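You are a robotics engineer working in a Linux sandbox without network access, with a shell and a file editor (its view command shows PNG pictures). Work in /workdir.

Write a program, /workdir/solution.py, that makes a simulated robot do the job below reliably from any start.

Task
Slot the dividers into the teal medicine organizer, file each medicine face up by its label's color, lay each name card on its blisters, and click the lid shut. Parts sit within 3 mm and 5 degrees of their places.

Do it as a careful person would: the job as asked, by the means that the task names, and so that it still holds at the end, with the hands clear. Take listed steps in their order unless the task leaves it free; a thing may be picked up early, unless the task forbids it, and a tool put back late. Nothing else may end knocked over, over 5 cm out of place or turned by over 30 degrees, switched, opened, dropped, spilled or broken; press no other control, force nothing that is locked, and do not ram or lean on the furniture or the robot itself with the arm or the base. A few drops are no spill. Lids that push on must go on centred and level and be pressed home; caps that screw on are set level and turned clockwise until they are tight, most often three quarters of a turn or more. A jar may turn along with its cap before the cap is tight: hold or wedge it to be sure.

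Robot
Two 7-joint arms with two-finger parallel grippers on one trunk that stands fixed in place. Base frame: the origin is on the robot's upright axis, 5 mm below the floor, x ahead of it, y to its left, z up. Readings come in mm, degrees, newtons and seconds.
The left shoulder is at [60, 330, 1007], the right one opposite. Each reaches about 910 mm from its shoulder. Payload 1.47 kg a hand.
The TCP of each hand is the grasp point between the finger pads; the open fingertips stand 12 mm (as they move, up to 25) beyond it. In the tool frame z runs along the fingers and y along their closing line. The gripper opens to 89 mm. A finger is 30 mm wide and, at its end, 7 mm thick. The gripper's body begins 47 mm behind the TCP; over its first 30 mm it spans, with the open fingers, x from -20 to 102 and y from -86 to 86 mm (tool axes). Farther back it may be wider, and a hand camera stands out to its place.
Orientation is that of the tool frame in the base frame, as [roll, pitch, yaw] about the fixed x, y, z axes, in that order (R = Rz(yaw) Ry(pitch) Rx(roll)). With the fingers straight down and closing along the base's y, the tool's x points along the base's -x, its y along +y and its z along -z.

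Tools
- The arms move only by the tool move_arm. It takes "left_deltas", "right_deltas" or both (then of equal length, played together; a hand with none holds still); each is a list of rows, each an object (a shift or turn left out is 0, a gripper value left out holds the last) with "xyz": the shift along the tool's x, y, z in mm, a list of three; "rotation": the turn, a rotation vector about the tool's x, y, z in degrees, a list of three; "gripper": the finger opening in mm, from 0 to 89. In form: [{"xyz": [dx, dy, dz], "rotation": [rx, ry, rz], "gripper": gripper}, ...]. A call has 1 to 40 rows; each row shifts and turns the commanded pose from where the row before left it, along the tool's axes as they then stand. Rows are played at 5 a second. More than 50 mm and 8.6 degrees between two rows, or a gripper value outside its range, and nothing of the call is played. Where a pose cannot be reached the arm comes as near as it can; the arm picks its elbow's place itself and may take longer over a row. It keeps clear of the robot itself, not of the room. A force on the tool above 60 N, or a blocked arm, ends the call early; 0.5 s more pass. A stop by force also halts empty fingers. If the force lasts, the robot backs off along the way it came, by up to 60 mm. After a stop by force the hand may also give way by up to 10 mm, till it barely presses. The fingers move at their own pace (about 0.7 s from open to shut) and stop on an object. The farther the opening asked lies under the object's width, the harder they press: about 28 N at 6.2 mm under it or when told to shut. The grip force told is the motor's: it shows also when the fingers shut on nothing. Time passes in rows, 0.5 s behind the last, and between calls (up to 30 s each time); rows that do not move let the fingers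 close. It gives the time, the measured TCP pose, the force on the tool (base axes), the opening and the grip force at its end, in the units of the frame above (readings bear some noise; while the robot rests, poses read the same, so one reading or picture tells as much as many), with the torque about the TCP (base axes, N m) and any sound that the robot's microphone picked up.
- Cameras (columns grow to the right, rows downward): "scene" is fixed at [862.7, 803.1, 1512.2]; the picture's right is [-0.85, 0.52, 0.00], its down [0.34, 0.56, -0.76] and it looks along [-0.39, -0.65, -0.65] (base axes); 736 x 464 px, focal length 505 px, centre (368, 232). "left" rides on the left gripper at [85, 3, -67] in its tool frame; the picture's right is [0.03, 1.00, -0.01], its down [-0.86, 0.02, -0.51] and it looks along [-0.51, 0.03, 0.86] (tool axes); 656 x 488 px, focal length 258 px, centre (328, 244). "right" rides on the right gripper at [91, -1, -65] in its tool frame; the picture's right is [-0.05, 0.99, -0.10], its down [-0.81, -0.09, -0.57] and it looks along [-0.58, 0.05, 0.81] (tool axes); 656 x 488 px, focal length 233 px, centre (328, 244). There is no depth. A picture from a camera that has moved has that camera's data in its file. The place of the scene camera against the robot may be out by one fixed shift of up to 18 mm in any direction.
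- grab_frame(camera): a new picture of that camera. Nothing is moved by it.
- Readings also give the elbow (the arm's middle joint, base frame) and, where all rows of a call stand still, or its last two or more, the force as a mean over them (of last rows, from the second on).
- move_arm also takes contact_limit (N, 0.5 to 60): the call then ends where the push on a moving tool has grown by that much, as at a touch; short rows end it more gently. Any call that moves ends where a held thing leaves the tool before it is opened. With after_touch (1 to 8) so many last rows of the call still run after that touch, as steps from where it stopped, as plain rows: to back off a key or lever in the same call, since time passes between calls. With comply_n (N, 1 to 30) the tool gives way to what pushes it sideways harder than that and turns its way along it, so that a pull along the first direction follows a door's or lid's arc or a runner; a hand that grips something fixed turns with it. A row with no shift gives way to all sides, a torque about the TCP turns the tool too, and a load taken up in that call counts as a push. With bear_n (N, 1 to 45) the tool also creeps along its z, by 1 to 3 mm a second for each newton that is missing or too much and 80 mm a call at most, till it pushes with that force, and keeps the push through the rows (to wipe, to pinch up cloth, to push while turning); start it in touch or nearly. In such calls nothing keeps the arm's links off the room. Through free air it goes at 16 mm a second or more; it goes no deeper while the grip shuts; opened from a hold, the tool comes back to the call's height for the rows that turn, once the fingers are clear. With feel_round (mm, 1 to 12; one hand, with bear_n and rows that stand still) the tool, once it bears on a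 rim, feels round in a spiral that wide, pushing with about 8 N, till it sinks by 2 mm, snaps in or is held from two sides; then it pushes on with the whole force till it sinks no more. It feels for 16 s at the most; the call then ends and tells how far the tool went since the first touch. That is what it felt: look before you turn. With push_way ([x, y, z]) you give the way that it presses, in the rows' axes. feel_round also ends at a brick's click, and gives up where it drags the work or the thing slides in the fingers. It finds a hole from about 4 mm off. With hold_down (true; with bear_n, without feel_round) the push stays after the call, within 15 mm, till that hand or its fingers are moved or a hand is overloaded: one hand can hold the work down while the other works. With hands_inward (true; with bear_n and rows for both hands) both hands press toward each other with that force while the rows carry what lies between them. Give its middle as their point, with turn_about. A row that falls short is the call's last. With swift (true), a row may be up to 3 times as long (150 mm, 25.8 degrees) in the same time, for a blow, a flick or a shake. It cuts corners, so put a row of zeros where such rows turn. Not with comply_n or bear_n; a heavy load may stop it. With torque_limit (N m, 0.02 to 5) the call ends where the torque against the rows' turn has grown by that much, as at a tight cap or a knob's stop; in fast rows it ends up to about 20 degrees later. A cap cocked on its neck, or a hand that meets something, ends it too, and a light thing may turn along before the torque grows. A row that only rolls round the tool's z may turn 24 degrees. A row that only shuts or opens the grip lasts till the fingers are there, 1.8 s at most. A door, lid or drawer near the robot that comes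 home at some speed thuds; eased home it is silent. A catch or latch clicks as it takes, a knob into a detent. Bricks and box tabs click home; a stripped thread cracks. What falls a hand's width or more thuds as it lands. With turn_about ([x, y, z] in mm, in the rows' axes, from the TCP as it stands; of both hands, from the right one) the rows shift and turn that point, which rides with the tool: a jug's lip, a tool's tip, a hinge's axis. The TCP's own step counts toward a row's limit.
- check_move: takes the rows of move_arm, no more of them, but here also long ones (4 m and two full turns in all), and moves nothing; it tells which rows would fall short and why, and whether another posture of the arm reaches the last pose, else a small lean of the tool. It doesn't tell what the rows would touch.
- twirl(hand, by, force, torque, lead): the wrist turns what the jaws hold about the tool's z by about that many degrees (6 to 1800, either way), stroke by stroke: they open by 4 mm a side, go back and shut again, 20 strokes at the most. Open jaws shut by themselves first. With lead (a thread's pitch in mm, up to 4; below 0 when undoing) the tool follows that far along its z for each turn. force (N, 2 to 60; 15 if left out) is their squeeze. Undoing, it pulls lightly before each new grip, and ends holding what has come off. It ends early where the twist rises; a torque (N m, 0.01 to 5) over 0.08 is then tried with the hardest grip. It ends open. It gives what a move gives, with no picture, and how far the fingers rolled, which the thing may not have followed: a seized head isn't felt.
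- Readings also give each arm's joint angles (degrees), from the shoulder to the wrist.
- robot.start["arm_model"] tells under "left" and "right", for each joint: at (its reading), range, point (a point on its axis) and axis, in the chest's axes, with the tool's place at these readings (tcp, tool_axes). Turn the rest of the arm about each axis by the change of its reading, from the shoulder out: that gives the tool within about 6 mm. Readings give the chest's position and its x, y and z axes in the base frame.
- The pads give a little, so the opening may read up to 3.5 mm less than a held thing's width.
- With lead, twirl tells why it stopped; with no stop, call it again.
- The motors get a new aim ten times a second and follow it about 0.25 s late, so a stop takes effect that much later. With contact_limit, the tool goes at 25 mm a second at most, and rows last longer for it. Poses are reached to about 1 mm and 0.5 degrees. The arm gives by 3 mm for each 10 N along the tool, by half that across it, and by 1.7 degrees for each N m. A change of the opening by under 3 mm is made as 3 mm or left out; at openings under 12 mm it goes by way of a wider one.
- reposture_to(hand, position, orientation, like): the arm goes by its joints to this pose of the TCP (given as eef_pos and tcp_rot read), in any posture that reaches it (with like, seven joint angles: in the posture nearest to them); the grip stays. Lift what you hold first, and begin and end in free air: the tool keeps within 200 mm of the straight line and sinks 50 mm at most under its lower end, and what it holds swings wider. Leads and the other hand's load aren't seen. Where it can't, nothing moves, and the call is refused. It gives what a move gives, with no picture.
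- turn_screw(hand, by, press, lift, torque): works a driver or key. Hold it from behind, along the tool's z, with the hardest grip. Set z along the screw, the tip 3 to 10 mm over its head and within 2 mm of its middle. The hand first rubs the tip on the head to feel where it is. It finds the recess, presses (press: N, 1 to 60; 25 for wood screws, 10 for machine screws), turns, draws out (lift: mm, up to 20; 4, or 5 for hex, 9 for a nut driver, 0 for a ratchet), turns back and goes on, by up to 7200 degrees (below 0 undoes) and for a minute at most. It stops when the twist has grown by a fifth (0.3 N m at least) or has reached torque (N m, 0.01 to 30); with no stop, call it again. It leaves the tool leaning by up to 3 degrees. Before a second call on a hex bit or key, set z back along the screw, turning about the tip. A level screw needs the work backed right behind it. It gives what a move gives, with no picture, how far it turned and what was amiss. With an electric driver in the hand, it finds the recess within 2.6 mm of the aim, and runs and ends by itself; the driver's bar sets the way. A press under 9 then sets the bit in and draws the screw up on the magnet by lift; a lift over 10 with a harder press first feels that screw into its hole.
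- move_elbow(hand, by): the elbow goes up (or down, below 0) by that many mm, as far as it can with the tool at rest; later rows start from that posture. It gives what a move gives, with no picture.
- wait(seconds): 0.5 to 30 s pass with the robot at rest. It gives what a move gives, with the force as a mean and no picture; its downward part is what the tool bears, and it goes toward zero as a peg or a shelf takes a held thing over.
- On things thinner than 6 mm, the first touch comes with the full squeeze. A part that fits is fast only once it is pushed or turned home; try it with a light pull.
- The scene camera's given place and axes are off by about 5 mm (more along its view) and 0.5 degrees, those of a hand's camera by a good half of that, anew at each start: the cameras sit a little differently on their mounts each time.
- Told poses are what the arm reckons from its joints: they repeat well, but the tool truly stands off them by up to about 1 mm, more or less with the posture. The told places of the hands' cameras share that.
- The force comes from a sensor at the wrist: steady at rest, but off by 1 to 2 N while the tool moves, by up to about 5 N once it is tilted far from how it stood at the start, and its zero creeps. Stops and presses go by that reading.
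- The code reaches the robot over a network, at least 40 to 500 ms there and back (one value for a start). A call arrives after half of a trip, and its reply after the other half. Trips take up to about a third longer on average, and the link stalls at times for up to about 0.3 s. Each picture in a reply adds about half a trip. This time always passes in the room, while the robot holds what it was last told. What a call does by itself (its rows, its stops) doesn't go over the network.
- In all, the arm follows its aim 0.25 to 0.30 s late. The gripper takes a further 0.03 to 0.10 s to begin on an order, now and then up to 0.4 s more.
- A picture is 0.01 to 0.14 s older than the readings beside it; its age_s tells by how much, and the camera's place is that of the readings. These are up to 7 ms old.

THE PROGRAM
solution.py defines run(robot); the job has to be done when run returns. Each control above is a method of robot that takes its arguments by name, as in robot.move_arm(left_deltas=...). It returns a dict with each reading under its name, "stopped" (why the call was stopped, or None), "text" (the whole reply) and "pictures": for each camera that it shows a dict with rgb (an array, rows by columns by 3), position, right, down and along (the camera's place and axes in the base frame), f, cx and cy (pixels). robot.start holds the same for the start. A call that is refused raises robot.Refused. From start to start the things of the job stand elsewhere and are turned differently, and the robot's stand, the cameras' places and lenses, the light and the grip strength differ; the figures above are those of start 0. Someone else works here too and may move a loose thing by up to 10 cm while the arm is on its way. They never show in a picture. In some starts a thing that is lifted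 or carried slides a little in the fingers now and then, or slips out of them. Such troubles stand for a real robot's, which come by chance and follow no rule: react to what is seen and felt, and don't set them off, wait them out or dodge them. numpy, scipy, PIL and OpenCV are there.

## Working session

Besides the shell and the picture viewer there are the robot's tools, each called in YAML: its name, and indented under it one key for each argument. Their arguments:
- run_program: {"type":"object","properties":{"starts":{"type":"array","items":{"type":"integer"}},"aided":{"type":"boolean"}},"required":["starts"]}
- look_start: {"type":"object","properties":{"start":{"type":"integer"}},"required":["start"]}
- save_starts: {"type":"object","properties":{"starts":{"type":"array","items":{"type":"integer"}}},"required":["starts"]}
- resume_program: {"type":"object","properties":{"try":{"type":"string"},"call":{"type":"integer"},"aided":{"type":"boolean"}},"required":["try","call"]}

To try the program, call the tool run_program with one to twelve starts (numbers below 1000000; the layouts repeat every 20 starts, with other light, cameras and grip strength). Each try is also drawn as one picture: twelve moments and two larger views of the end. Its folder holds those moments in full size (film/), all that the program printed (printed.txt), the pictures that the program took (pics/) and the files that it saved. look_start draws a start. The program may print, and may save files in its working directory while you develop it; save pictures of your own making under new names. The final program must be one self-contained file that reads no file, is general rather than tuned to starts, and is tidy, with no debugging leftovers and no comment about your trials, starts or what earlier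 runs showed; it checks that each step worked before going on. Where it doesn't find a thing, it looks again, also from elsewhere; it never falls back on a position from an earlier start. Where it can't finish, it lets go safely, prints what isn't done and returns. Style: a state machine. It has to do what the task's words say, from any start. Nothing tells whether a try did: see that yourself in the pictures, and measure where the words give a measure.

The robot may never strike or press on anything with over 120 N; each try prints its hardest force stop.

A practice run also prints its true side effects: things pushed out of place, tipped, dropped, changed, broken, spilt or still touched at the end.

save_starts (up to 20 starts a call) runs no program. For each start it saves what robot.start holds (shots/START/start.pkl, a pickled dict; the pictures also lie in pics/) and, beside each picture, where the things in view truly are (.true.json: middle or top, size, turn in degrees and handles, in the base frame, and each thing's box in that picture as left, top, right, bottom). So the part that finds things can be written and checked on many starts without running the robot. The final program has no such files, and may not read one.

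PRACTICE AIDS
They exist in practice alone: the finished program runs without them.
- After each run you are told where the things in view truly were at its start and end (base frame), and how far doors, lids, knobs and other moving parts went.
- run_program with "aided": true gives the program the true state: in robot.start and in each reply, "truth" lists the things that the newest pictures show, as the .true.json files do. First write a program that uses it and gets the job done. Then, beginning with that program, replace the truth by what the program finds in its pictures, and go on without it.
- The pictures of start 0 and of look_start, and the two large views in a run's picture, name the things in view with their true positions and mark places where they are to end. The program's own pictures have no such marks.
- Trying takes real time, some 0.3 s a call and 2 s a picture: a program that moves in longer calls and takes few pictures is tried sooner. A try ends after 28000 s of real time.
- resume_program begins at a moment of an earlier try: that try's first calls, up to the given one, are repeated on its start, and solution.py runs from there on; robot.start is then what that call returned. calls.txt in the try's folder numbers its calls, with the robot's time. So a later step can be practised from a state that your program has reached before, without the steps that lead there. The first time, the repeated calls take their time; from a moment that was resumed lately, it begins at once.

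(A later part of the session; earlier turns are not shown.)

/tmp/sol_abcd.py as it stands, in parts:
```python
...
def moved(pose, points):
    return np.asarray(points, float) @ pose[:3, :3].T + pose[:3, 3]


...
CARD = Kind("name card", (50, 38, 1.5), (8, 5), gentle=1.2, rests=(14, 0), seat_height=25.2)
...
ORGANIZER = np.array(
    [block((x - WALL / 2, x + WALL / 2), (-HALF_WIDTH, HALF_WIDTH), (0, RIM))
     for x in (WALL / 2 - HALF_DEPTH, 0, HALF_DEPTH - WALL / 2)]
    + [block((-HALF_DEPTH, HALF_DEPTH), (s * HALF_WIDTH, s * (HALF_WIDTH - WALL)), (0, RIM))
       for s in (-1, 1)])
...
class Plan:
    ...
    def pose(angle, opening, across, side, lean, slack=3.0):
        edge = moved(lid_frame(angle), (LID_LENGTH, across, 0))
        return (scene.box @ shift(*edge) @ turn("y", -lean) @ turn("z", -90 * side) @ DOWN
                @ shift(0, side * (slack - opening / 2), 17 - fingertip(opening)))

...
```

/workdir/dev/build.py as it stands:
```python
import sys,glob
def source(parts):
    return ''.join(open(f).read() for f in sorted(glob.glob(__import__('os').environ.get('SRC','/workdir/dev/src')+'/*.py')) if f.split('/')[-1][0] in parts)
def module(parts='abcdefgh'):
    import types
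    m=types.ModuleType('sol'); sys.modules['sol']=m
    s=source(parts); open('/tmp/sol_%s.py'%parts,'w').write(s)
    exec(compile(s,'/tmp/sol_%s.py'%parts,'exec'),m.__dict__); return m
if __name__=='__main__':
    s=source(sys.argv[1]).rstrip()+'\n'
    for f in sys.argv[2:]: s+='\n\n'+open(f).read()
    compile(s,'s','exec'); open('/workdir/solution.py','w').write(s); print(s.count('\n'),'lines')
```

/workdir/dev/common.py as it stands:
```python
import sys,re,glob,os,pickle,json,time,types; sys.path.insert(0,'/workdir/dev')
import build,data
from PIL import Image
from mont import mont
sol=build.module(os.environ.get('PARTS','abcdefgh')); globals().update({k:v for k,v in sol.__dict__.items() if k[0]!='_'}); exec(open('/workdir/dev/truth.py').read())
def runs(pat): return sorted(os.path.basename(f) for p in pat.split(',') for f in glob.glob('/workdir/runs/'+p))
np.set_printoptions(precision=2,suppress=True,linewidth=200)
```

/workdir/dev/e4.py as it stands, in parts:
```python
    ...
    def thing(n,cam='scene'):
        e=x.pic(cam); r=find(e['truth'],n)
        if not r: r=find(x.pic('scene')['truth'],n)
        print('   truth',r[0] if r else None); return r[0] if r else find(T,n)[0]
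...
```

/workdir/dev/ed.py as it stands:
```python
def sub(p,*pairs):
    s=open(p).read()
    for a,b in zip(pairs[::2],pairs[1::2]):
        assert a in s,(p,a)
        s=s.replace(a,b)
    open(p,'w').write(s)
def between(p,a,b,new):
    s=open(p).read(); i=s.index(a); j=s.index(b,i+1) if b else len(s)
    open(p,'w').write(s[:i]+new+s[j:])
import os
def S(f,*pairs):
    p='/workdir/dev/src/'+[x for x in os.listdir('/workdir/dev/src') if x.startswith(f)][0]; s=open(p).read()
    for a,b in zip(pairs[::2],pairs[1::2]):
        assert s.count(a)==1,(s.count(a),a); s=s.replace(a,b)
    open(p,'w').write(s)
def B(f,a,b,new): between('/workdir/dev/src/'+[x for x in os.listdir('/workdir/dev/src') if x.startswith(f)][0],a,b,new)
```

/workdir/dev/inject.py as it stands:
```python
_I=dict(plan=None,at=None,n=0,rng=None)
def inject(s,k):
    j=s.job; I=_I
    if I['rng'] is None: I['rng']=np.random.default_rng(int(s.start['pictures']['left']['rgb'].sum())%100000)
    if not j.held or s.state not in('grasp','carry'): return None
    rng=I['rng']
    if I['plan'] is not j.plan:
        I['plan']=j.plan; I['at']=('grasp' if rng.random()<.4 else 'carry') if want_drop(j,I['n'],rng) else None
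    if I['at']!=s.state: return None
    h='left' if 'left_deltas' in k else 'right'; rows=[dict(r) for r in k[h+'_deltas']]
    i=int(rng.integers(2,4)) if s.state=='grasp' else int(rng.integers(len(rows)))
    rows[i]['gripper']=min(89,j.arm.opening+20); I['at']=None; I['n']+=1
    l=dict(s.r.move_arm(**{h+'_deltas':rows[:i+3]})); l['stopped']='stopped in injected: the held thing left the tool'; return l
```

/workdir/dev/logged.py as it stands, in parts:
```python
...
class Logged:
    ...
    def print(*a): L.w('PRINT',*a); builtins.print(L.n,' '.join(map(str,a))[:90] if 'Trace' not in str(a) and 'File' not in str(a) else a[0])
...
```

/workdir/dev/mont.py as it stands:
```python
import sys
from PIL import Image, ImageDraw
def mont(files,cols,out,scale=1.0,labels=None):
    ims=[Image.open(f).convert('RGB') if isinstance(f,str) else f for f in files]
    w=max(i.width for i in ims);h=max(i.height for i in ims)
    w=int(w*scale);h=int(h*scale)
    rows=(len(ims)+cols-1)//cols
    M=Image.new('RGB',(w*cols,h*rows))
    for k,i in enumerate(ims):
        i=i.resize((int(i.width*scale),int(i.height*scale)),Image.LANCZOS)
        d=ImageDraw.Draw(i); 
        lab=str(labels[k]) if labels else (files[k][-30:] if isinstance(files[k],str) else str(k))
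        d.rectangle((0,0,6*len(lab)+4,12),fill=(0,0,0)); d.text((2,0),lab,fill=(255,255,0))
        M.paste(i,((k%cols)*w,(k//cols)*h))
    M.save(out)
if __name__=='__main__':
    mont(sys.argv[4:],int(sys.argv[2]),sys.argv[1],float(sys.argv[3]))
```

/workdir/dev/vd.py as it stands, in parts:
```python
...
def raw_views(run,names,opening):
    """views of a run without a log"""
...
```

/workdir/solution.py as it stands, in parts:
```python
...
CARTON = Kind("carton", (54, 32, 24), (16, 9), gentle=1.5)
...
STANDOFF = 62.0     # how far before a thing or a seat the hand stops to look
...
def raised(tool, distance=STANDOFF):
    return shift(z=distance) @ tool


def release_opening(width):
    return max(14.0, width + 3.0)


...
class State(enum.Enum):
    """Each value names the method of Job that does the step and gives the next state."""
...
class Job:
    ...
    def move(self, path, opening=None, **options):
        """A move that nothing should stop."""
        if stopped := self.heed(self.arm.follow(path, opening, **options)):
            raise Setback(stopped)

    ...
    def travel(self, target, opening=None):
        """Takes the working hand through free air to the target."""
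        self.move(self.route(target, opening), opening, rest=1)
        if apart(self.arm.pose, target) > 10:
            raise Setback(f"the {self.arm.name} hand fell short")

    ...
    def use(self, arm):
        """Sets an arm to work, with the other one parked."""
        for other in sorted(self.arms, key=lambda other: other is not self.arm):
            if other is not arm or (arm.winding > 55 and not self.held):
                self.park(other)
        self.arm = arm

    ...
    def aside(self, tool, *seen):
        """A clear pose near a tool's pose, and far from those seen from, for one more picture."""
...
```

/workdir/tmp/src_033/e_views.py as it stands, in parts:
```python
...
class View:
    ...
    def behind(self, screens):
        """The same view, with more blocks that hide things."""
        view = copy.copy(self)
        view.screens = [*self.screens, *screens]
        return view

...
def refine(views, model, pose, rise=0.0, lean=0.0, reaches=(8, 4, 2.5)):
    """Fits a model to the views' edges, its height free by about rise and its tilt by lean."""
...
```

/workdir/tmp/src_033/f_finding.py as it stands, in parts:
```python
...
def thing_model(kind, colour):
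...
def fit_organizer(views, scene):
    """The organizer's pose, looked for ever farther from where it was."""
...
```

View /workdir/runs/033_start719/film.png

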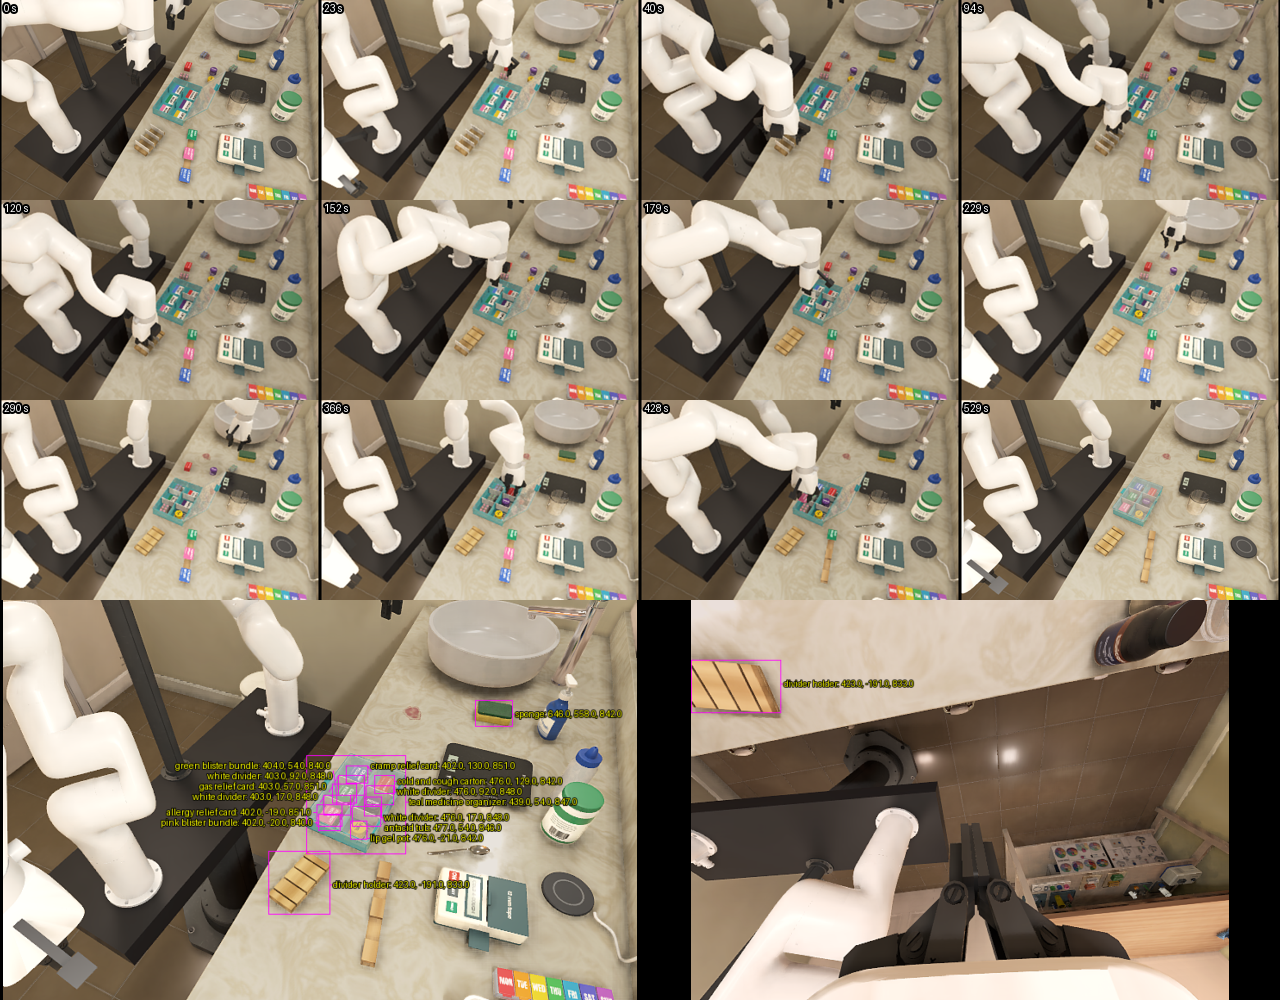

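```bash
cd /workdir; ls runs/033_start719/pics | tail -32 | grep png | tr '\n' ' '; tail -42 runs/033_start719/calls.txt | cut -c1-100 | head -8; sed -n '/^def thing_model/,/^def find_organizer/p' dev/src/f_finding.py | head -50; sed -n '/^def fit_organizer/,/^def has_stayed/p;/^def settle/,/^def section/p;/^def measure/,/^def find_holder/p' dev/src/f_finding.py
```

```text
271_right.png 273_right.png 275_right.png 283_right.png 286_right.png 289_right.png 291_right.png 293_right.png 295_right.png 303_right.png 306_right.png 309_right.png 311_right.png 313_right.png 322_right.png 338_right.png 259 447.0 s move_arm
260 448.4 s move_arm
261 450.1 s move_arm
262 451.5 s move_arm
263 453.0 s move_arm
264 455.7 s move_arm
265 455.9 s grab_frame
266 457.3 s move_arm
def thing_model(kind, colour):
    top = shift(z=kind.size[2] / 2)
    if kind is BUNDLE:
        pill = Patch(colour, level(0, 0, 7.7, 1.5), (9, 9), round=True)
        return Model([pill.repeated((-16, 0, 16), (-8, 8))])
    if kind is DIVIDER:
        faces = [(top, 69, (0, 2))] + [
            (turn("z", side) @ shift(34.5, 0, 2.5) @ turn("y", 90), 31, (0,)) for side in (0, 180)]
        return Model([Patch("white line", frame, (length, 2), spacing=spacing, sides=sides)
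                      for frame, length, ends in faces
                      for spacing, sides in ((2.5, (1, 3)), (0.5, ends))])
    if kind is CARD:
        return Model([Patch(colour, top, kind.size)])
    size = np.subtract(kind.size, 1.8 * kind.round)
    return Model([Patch(colour, top, size, kind.round), Patch(ANY, top, size[:2], kind.round)])


def blobs(mask, gap):
    """The pixels of a mask's areas, largest first; gaps of some pixels don't part them."""
    groups = cv2.connectedComponents(cv2.dilate(np.uint8(mask), disc(gap)))[1] * mask
    sizes = np.bincount(groups.ravel())[1:]
    return [np.argwhere(groups == i + 1)[:, ::-1] for i in np.argsort(-sizes)[:12] if sizes[i] > 60]


def strokes(view):
    """The ends of the thin white lines in a picture."""
    mask = np.uint8(view.tint("white line") > 0.4)
    lines = cv2.HoughLinesP(mask, 1, np.pi / 180, 25, minLineLength=25, maxLineGap=2)
    return [] if lines is None else list(lines.reshape(-1, 2, 2))


def footprint(view, pixels, height):
    """The level pose, length and width of the rectangle round pixels that lie at a height."""
    (x, y), (a, b), angle = cv2.minAreaRect(np.float32(view.lift(pixels, height)[:, :2]))
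    return level(x, y, height, angle + 90 * (a < b)), max(a, b), min(a, b)


def find_organizer(view):
def fit_organizer(views, scene):
    """The organizer's pose, looked for ever farther from where it was."""
    model = organizer_model(scene)
    fits = []
    for span, step, angles in ((9, 3, (0,)), (30, 5, (-6, 0, 6)), (120, 6, range(-30, 31, 6))):
        pose = search(views, model, [scene.box @ turn("z", a) for a in angles], span, step)
        fits.append(refine(views, model, pose, rise=2.0 * (scene.lid > 60)))
        if fits[-1].share > 0.75 and fits[-1].count > 100:
            break
    return max(fits, key=lambda fit: fit.share * fit.count)


def has_stayed(view, scene):
def settle(views, kind, colour, pose, scene):
    """Sets a thing on the rest that its fitted height tells, unless it fits far better tipped."""
    model, inside = thing_model(kind, colour), scene.contains(pose)
    leans = (0,) if inside else (0, -SLOT_PLAY, SLOT_PLAY)
    if kind is DIVIDER:
        pose = slid(views, pose, leans)
    fit = refine(views, model, pose, rise=15, reaches=(6, 4, 2.5))
    rests = {FLOOR, kind.seat_height} if inside else kind.rests
    gap = min((scene.counter + rest + kind.size[2] / 2 - fit.pose[2, 3] for rest in rests), key=abs)
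    ray = fit.pose[:3, 3] - views[0].camera[:3, 3]
    resting = refine(views, model, shift(*ray * gap / ray[2]) @ fit.pose, reaches=(4, 2.5))
    pose = (resting if abs(gap) < 3.5 or resting.share > fit.share - 0.1 else fit).pose
    if kind is DIVIDER:
        return slid(views, pose, leans)
    tipped = refine(views, model, pose, rise=15, lean=30, reaches=(8, 6, 4, 2.5))
    return (tipped.pose if tilt(tipped.pose) > 8 and tipped.share > max(0.7, fit.share + 0.2)
            else pose)


def section(size, margin):
def measure(views, thing, scene):
    """A thing's fit in close views, if the last and one more show it about where it was."""
    kind, colour = thing.kind, thing.colour
    pose = settle(views, kind, colour, fit_thing(views, kind, colour, [thing.pose]).pose, scene)
    models = [thing_model(kind, colour)] + [body_model(kind, colour)] * (kind is DIVIDER)
    fits = [[refine([view], model, pose, reaches=(4, 2.5)) for model in models] for view in views]
    *others, last = (max(fit.share * (apart(fit.pose, pose) < 4) for fit in own) for own in fits)
    worse, better = sorted((max(others), last))
    if kind.round:
        pose[:3, :3] = thing.pose[:3, :3]
    good = 0.6 if kind is DIVIDER else 0.45
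    fair = good if kind is DIVIDER and scene.contains(pose) else 0.3
    if worse > fair and better > good and plausible(views, kind, colour, pose, scene):
        return Fit(pose, worse, len(views))
    return None


def nearest(views, pose, count):
    """The views that show a place from nearest by."""
    showing = [view for view in views if view.shows(pose[None, :3, 3])[0]]
    return sorted(showing, key=lambda view: apart(pose, view.camera))[:count]


def find_things(views, kind, colour, scene):
    """Where the views agree on things of that kind and colour, the plainest first."""
    model, fits, things = thing_model(kind, colour), [], []
    for view in views:
        for pose in sightings(view, kind, colour, scene.counter + kind.rests[0] + kind.size[2] / 2):
            near = nearest(views, pose @ shift(z=kind.size[2] / 2), 3)
            if len(near) > 1:
                fits.append(vetted(near, model, settle(near, kind, colour, pose, scene)))
    share, rating = (0.62, 0.38) if kind is DIVIDER else (0.42, 0.14)
    for fit in sorted(fits, key=lambda fit: -fit.rating):
        if (fit.share > share and fit.rating > rating and fit.count > 50
                and plausible(views, kind, colour, fit.pose, scene)
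                and all(apart(fit.pose, thing.pose) > 18 for thing in things)):
            yaw = heading(inv(scene.box) @ fit.pose) + 90
            things.append(Thing(kind, colour, fit.pose @ turn("z", wrap(yaw, 180) - yaw)))
    return things


def find_holder(views, scene):
```

```bash
cd /workdir/dev && cat > t_end.py <<'E'
"""single-view measurements of the cards in the last pictures of a run"""
from vd import *
from multiprocessing import Pool
def one(run):
    ns=sorted(int(os.path.basename(f)[:3]) for f in glob.glob('/workdir/runs/%s/pics/*.png'%run))[-int(sys.argv[2]):]
    V,sc=raw_views(run,ns,41); out=[run]
    for e in sc.errands: e.done=e.stage<2
    for n,v in zip(ns,V):
        sc.lid=3 if n in ns[-2:] else 120
        f=fit_organizer([v],sc)
        if f.share<.5 or f.count<120: continue
        sc.box=f.pose; s=' %d box %.1f %.1f %.1f n%d |'%(n,*f.pose[:3,3],f.count)
        for e in sc.errands[-3:]:
            g=refine([v.behind(sc.box@np.array([*ORGANIZER,*[x.seat@x.kind.block for x in sc.errands[:4]]]))],thing_model(CARD,e.colour),sc.box@e.seat,reaches=(8,6,4,2.5))
            s+=' %s %4.1f %4.1f'%(e.colour[0],*(moved(inv(sc.box),g.pose[:3,3])-e.seat[:3,3])[:2]) if g.share>.6 and g.count>25 else ' '*12
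        out.append(s)
    return '\n'.join(out)
R=[os.path.basename(p) for pat in sys.argv[1].split(',') for p in sorted(glob.glob('/workdir/runs/'+pat)) if os.path.isdir(p)]
print('\n'.join(Pool(2).map(one,R,1)))
E
python3 t_end.py 033_start719,033_start721,033_start715,033_start714 19
```

```text
multiprocessing.pool.RemoteTraceback: 
"""
Traceback (most recent call last):
  File "/workdir/dev/t_end.py", line 6, in one
    V,sc=raw_views(run,ns,41); out=[run]
         ~~~~~~~~~^^^^^^^^^^^
  File "/workdir/dev/vd.py", line 57, in raw_views
    d='/workdir/runs/%s/pics/'%run; E={}; st=pickle.load(open('/workdir/shots/%s/start.pkl'%run.split('start')[1],'rb'))
                                                         ~~~~^^^^^^^^^^^^^^^^^^^^^^^^^^^^^^^^^^^^^^^^^^^^^^^^^^^^^^^^^^
FileNotFoundError: [Errno 2] No such file or directory: '/workdir/shots/721/start.pkl'
"""

The above exception was the direct cause of the following exception:

Traceback (most recent call last):
  File "/workdir/dev/t_end.py", line 19, in <module>
    print('\n'.join(Pool(2).map(one,R,1)))
                    ~~~~~~~~~~~^^^^^^^^^
FileNotFoundError: [Errno 2] No such file or directory: '/workdir/shots/721/start.pkl'
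```

save_starts:
  starts: [712,713,714,715,716,717,718,719,720,721,722,723]

```text
shots/712: start.pkl, pics/000_scene.true.json, pics/000_right.true.json, pics/000_left.true.json
shots/713: start.pkl, pics/000_scene.true.json, pics/000_right.true.json, pics/000_left.true.json
shots/714: start.pkl, pics/000_scene.true.json, pics/000_right.true.json, pics/000_left.true.json
shots/715: start.pkl, pics/000_scene.true.json, pics/000_right.true.json, pics/000_left.true.json
shots/716: start.pkl, pics/000_scene.true.json, pics/000_right.true.json, pics/000_left.true.json
shots/717: start.pkl, pics/000_scene.true.json, pics/000_right.true.json, pics/000_left.true.json
shots/718: start.pkl, pics/000_scene.true.json, pics/000_right.true.json, pics/000_left.true.json
shots/719: start.pkl, pics/000_scene.true.json, pics/000_right.true.json, pics/000_left.true.json
shots/720: start.pkl, pics/000_scene.true.json, pics/000_right.true.json, pics/000_left.true.json
shots/721: start.pkl, pics/000_scene.true.json, pics/000_right.true.json, pics/000_left.true.json
shots/722: start.pkl, pics/000_scene.true.json, pics/000_right.true.json, pics/000_left.true.json
shots/723: start.pkl, pics/000_scene.true.json, pics/000_right.true.json, pics/000_left.true.json
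```

```bash
cd /workdir/dev && python3 t_end.py 033_start719,033_start721,033_start715,033_start714 19 2>&1 | tail -70
```

```text
033_start719
 262 box 437.5 54.0 825.5 n155 |                                    
 268 box 437.6 54.0 825.8 n166 | b -0.2  0.6                        
 271 box 437.7 54.1 825.7 n190 | b -0.1  0.3                        
 283 box 439.0 54.5 825.8 n156 | b -0.3  0.2                        
 289 box 438.9 54.2 825.9 n161 | b -0.5  0.2             p  0.4  0.6
 291 box 438.8 53.5 826.2 n242 |                                    
 303 box 438.6 53.9 825.5 n162 | b -0.5  0.7             p  0.6  1.2
 309 box 438.2 54.2 825.6 n174 | b -0.6  0.8 g  1.1  1.8 p  0.5  1.3
 311 box 438.4 53.9 825.4 n171 | b -0.6  0.2 g  0.7  2.0            
 313 box 438.0 54.4 826.1 n161 | b -0.4 -0.1 g  1.3  1.8 p  0.7  1.3
 322 box 438.3 54.6 826.1 n185 | b -0.2 -1.0 g  1.7  1.0 p  1.4  0.3
 338 box 438.7 54.1 826.1 n174 | b -0.3 -0.0 g  1.2  1.9 p  0.3  1.1
033_start721
 313 box 538.0 139.3 827.9 n168 |                                    
 319 box 537.8 139.0 827.9 n168 |                         p -0.5  0.1
 321 box 537.7 138.0 828.5 n255 |                         p -0.4  0.9
 333 box 537.6 138.1 828.8 n257 |                         p -0.4  0.8
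 336 box 537.4 138.6 828.9 n139 |             g -0.8  1.4 p -0.2  0.8
 339 box 537.4 138.2 828.6 n258 |             g -0.7  1.0 p -0.3  0.9
 341 box 537.7 138.1 828.8 n268 |             g -1.0  1.2            
 353 box 538.2 138.8 828.6 n156 |                         p -0.0  1.5
 359 box 538.3 138.9 828.9 n152 | b -0.3  0.4 g -0.7  1.7 p  0.1  1.7
 361 box 538.4 138.9 828.8 n259 | b -0.5  0.0 g -1.1  1.2            
 374 box 537.7 136.1 828.8 n204 | b -0.0  2.8 g -0.2  3.4 p  0.6  2.4
 395 box 539.4 135.6 828.8 n206 | b -0.3  3.3 g -0.5  3.9 p -0.2  2.3
033_start715
 268 box 382.3 94.3 818.5 n148 |                                    
 275 box 382.3 94.3 818.5 n149 | b  0.1  0.7                        
 277 box 381.9 95.0 818.7 n218 | b -0.1 -0.3                        
 289 box 382.0 95.0 818.9 n248 | b  0.2 -0.4                        
 292 box 381.7 95.0 818.7 n123 | b  0.2 -0.3 g  1.0  0.1            
 295 box 382.1 95.3 818.7 n247 | b -0.0 -0.4 g  1.3  1.9            
 297 box 382.3 95.0 818.8 n259 | b -0.0 -0.5 g  1.4  1.7            
 308 box 381.5 95.1 819.0 n179 | b  0.0 -1.1                        
 314 box 381.5 95.2 818.8 n186 | b -0.1 -1.1 g  1.2  0.9 p  0.2 -0.2
 316 box 381.5 95.2 818.8 n254 |             g  1.2  1.9 p  0.9  0.2
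 320 box 382.6 95.7 817.9 n153 | b -0.7 -0.0             p  0.1 -0.3
 329 box 381.5 94.0 817.9 n183 |             g  2.5  3.3 p  1.3  1.2
 346 box 382.0 94.6 817.9 n186 |             g  1.8  2.7 p  0.9  0.5
033_start714
 266 box 524.9 132.8 824.6 n293 |                                    
 269 box 525.3 132.9 824.4 n152 |                         p  0.2 -0.6
 273 box 524.7 132.6 824.8 n300 |                         p  0.0 -0.8
 275 box 524.7 133.0 825.4 n229 |                         p  0.1 -0.3
 286 box 524.6 132.8 824.4 n297 |                                    
 290 box 524.9 133.0 824.4 n144 |             g -0.1 -0.5 p -0.1 -1.1
 293 box 524.6 133.0 824.6 n309 |             g  0.0  0.1 p  0.1 -0.7
 295 box 525.1 132.6 824.0 n284 |             g  0.7  0.3            
 306 box 524.4 132.0 824.4 n173 |                         p -0.1 -0.3
 313 box 524.2 132.3 824.5 n180 | b -0.9  0.2 g  0.1  0.6 p  0.1 -0.2
 315 box 524.3 132.5 823.9 n248 | b -1.0 -0.4 g -4.7 -0.4            
 318 box 524.9 131.9 825.9 n178 | b -0.8 -0.0 g  0.5  0.2 p  0.1 -0.5
 327 box 524.2 130.8 825.9 n183 | b  3.1 -0.1 g  1.3  1.3 p  0.9  1.0
 347 box 525.3 131.7 825.9 n171 | b  0.3 -1.4 g  0.2  0.4 p  0.3  0.1
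```

```bash
cd /workdir/dev && cat > t_off.py <<'E'
import glob,re,sys,collections,numpy as np
D=collections.defaultdict(list)
for pat in sys.argv[1].split(','):
  for f in sorted(glob.glob('/workdir/runs/%s/log.txt'%pat)):
    name=None
    for ln in open(f):
        m=re.match(r'-- approach (.*) cost (\d+) lean (\d+)',ln)
        if m: name,lean=m[1],int(m[3])
        m=re.match(r'\s+FIT .* off ([\d.]+)',ln)
        if m: was=float(m[1])
        m=re.match(r'\s+CHK .* off ([\d.]+) ([\d.]+)',ln)
        if m:
            k=name.split()[-1]; D[k,lean>8].append(float(m[1]))
            if was<8: print('again',f.split('/')[3],name,was,'->',m[1])
for k,v in sorted(D.items()): v=np.array(v); print(k,len(v),'rms %.2f'%np.sqrt(np.mean(np.minimum(v,4)**2)),np.sort(v)[::-1][:10])
E
python3 t_off.py '027_*,028_*,030_*,031_*'; grep -n "^CARD\|^BUNDLE\|^CARTON\|^POT\|^TUB\|^DIVIDER" src/b_parts.py
```

```text
again 028_start439 purple tub 2.9 -> 0.4
again 030_start604 pink blister bundle 2.7 -> 0.5
again 030_start610 yellow pot 2.8 -> 0.5
again 031_start421 purple tub 6.7 -> 0.7
again 031_start424 yellow pot 3.5 -> 0.3
again 031_start426 purple tub 1.2 -> 0.7
('bundle', False) 94 rms 0.97 [2.2 1.8 1.8 1.8 1.7 1.7 1.7 1.6 1.6 1.6]
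('bundle', True) 5 rms 0.88 [1.2 1.2 0.8 0.5 0.3]
('card', False) 50 rms 0.79 [1.5 1.4 1.4 1.3 1.3 1.3 1.2 1.1 1.1 1.1]
('card', True) 16 rms 1.60 [9.2 2.1 2.  1.5 1.5 1.5 1.4 1.4 1.2 1. ]
('carton', False) 26 rms 0.92 [2.1 1.7 1.7 1.5 1.3 1.3 1.  0.8 0.7 0.7]
('carton', True) 7 rms 1.20 [2.3 1.3 1.  0.9 0.8 0.7 0.3]
('divider', False) 128 rms 0.49 [1.2 1.  0.9 0.9 0.9 0.9 0.8 0.8 0.8 0.8]
('divider', True) 7 rms 0.77 [1.  1.  0.8 0.7 0.7 0.6 0.4]
('pot', False) 32 rms 1.08 [1.7 1.6 1.6 1.6 1.6 1.6 1.4 1.4 1.3 1.3]
('pot', True) 2 rms 2.17 [2.9 1. ]
('tub', False) 34 rms 1.13 [3.  2.1 2.  1.8 1.7 1.6 1.4 1.4 1.3 1.1]
41:DIVIDER = Kind("divider", (69, 2, 36), (20, 14), rests=(5, 0))
42:CARTON = Kind("carton", (54, 32, 24), (16, 9), gentle=1.5)
43:TUB = Kind("tub", (38, 38, 32), (18, 10), round=True)
44:POT = Kind("pot", (35, 35, 24.4), (16, 9), round=True)
45:BUNDLE = Kind("blister bundle", (48, 32, 21.2), (15, 10), gentle=1.5)
46:CARD = Kind("name card", (50, 38, 1.5), (8, 5), gentle=1.2, rests=(14, 0), seat_height=25.2)
```

```bash
cd /workdir/dev; for r in 421 424 425 426; do grep -h END ../runs/031_start$r/printed.txt; done; ./L 031_start425 0 2000 | grep "CHK name\|FIT name\|PRINT.*card\|^-- approach.*card\|^-- drag" | cut -c1-90 | head -30
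```

```text
END n13 pib 1.4 whd 1.1 blb 1.0 yaw 2 tilt 0
END n13 blb 2.0 pin 1.7 grn 1.4 yaw 1 tilt 0
END n13 bln 2.6 pib 1.5 pin 1.5 yaw 1 tilt 0
END n13 grb 1.7 rec 1.6 blb 1.3 yaw 1 tilt 0
-- drag
-- approach green name card cost 24 lean 10
FIT name card 0.70 2 off 217.8 13.3 E [-0.5 0.3 -2.] -0.2
CHK name card 0.89 2 off 1.4 0.2 E [0.2 -0.5 0.2] 0
-- approach blue name card cost 24 lean 10
FIT name card 0.34 2 off 430.4 12.7 E [-2.2 0.9 -11.7] -1.6
-- approach pink name card cost 29 lean 10
FIT name card 0.50 2 off 217.4 21.5 E [5.5 1.7 4.3] 4.7
PRINT grasp: the pink name card slipped out of the fingers
-- approach blue name card cost 38 lean 37
FIT name card 0.89 125 off 433.1 26.8 E [-1.2 -0.7 -0.6] -0.6
CHK name card 0.61 2 off 1.5 0.3 E [-0.8 -0.7 -0.8] 0.4
-- approach pink name card cost 39 lean 5
FIT name card 0.99 139 off 207.2 28.1 E [0.4 0 -0.1] 0.3
-- approach pink name card cost 27 lean 5
FIT name card None
FIT name card 0.46 3 off 208.6 29.9 E [7.7 1. 2.3] 3.0
PRINT grasp: the hand met something on its way to the pink name card
-- approach pink name card cost 29 lean 0
FIT name card 0.67 2 off 207.4 23.0 E [-0.2 0 1.4] -3.8
PRINT grasp: the hand met something on its way to the pink name card
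-- approach pink name card cost 31 lean 5
FIT name card 0.46 2 off 207.7 28.6 E [8.5 0.5 2.5] 1.9
PRINT grasp: the hand met something on its way to the pink name card
-- approach pink name card cost 32 lean 20
FIT name card 0.59 2 off 206.2 30.0 E [-0.1 0.3 2.1] 3.1
CHK name card 0.77 2 off 9.2 0.5 E [0.7 0.2 -0.5] -0.3
PRINT check: the pink name card is off its place
-- approach pink name card cost 51 lean 0
FIT name card 0.71 2 off 9.8 0.4 E [0.1 0.3 -0.1] -0.3
```

```bash
cd /workdir/dev && cat ../runs/0{27,28,30,31}_*/log.txt | grep "CHK.*off" | awk '{for(i=1;i<=NF;i++) if($i=="off") print $(i+2), $2}' | sort -rn | head -8 | tr '\n' ';'; grep -n placings *.py src/*.py | cut -c1-110; python3 - <<'E'
from ed import *
S('b_','    placings: int = 0','    checks: int = 0')
S('h_','''    CHECK = "check"
''','''    CHECK = "check"
    INSPECT = "inspect"
''',
'''        self.latched = False
''','''        self.filings = {}           # by errand: plan, thing, and the tool's pose over the seat
        self.doubted = []           # done errands that a later mishap may have undone
        self.latched = False
''',
'allowance = 1 + 0.15 * max(0, errand.placings - 1)','allowance = 1 + 0.2 * max(0, errand.checks - 1)',
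'distance < 2.2 * allowance and angle < 4.2 * allowance','distance < 1.8 * allowance and angle < 3.5 * allowance',
'''                break
        return State.CHOOSE
''','''                break
        self.doubted = [e for e in self.scene.errands if e.done and 0 < e.stage == self.scene.stage]
        return State.CHOOSE
''',
'''        pending = [e for e in scene.errands if not e.done]
        waiting = [e for e in pending if e.stage == pending[0].stage and e.tries < self.MAX_TRIES]
''','''        if any(errand.stage < scene.stage for errand in self.doubted):
            return State.INSPECT
        pending = [e for e in scene.errands if not e.done]
        waiting = [e for e in pending if e.stage == scene.stage and e.tries < self.MAX_TRIES]
''',
'''        self.errand.placings += 1
        self.move([raised(arm.pose, height) for height in (4, 12, 26, STANDOFF)], rest=1)
''','''        self.filings[self.errand] = self.plan, self.thing, inv(scene.box) @ raised(arm.pose)
        self.move([raised(arm.pose, height) for height in (4, 12, 26, STANDOFF)], rest=1)
''',
'''        beside = self.aside(above)
''','''        beside = self.aside(above)
        self.errand.checks += 1
''',
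'''    # ---- states: the lid, and the end
''','''    def inspect(self):
        """Goes back over a filed thing to check it again."""
        self.errand = self.doubted.pop()
        self.plan, self.thing, above = self.filings[self.errand]
        grip = self.plan.grips[0]
        self.use(grip.arm)
        self.travel(self.scene.box @ above, release_opening(grip.width))
        self.errand.done = False
        self.scene.things.append(self.thing)
        return State.CHECK

    # ---- states: the lid, and the end
''')
S('b_','''    def loose(self, kind):''','''    @property
    def stage(self):
        return min((errand.stage for errand in self.errands if not errand.done), default=np.inf)

    def loose(self, kind):''')
E
cat x_med.py; cat > x_again.py <<'E'
_accept=Job.accept
def _again(self,thing,errand):
    if errand.stage>0 and errand.checks<2 and (errand.kind in(CARD,CARTON) or errand.colour=='green'): return errand.done
    return _accept(self,thing,errand)
Job.accept=_again
def want_drop(j,n,rng): return j.errand.stage==1 and n<1 and not j.thing.fallen and sum(e.done for e in j.scene.errands)>6 and rng.random()<.6
E
cd ..; python3 dev/build.py abcdefgh; python3 dev/lint.py | grep -v "unused local"; sed -i 's/rng.random()<.4 else/rng.random()<.4*(j.errand.stage==0) else/; s/else int(rng.integers(len(rows)))/else int(rng.integers(len(rows)*(j.errand.stage>0)\/\/2,len(rows)))/' dev/inject.py; python3 dev/build.py abcdefgh dev/truth.py dev/inject.py dev/x_again.py dev/logged.py
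```

```text
2.2 blister;1.7 blister;1.7 blister;1.7 blister;1.6 blister;1.6 blister;1.6 blister;1.5 blister;src/b_parts.py:127:    placings: int = 0
src/h_job.py:234:        allowance = 1 + 0.15 * max(0, errand.placings - 1)
src/h_job.py:463:        self.errand.placings += 1
def want_drop(j,n,rng): return j.errand.stage==1 and j.errand.tries==1 and n<2 and rng.random()<.5
2175 lines
unknown attrs ['x', 'start', 'move_arm', 'Refused', 'reposture_to', 'grab_frame', 'value']
unused attrs []
long lines 0 max 100
2286 lines
```

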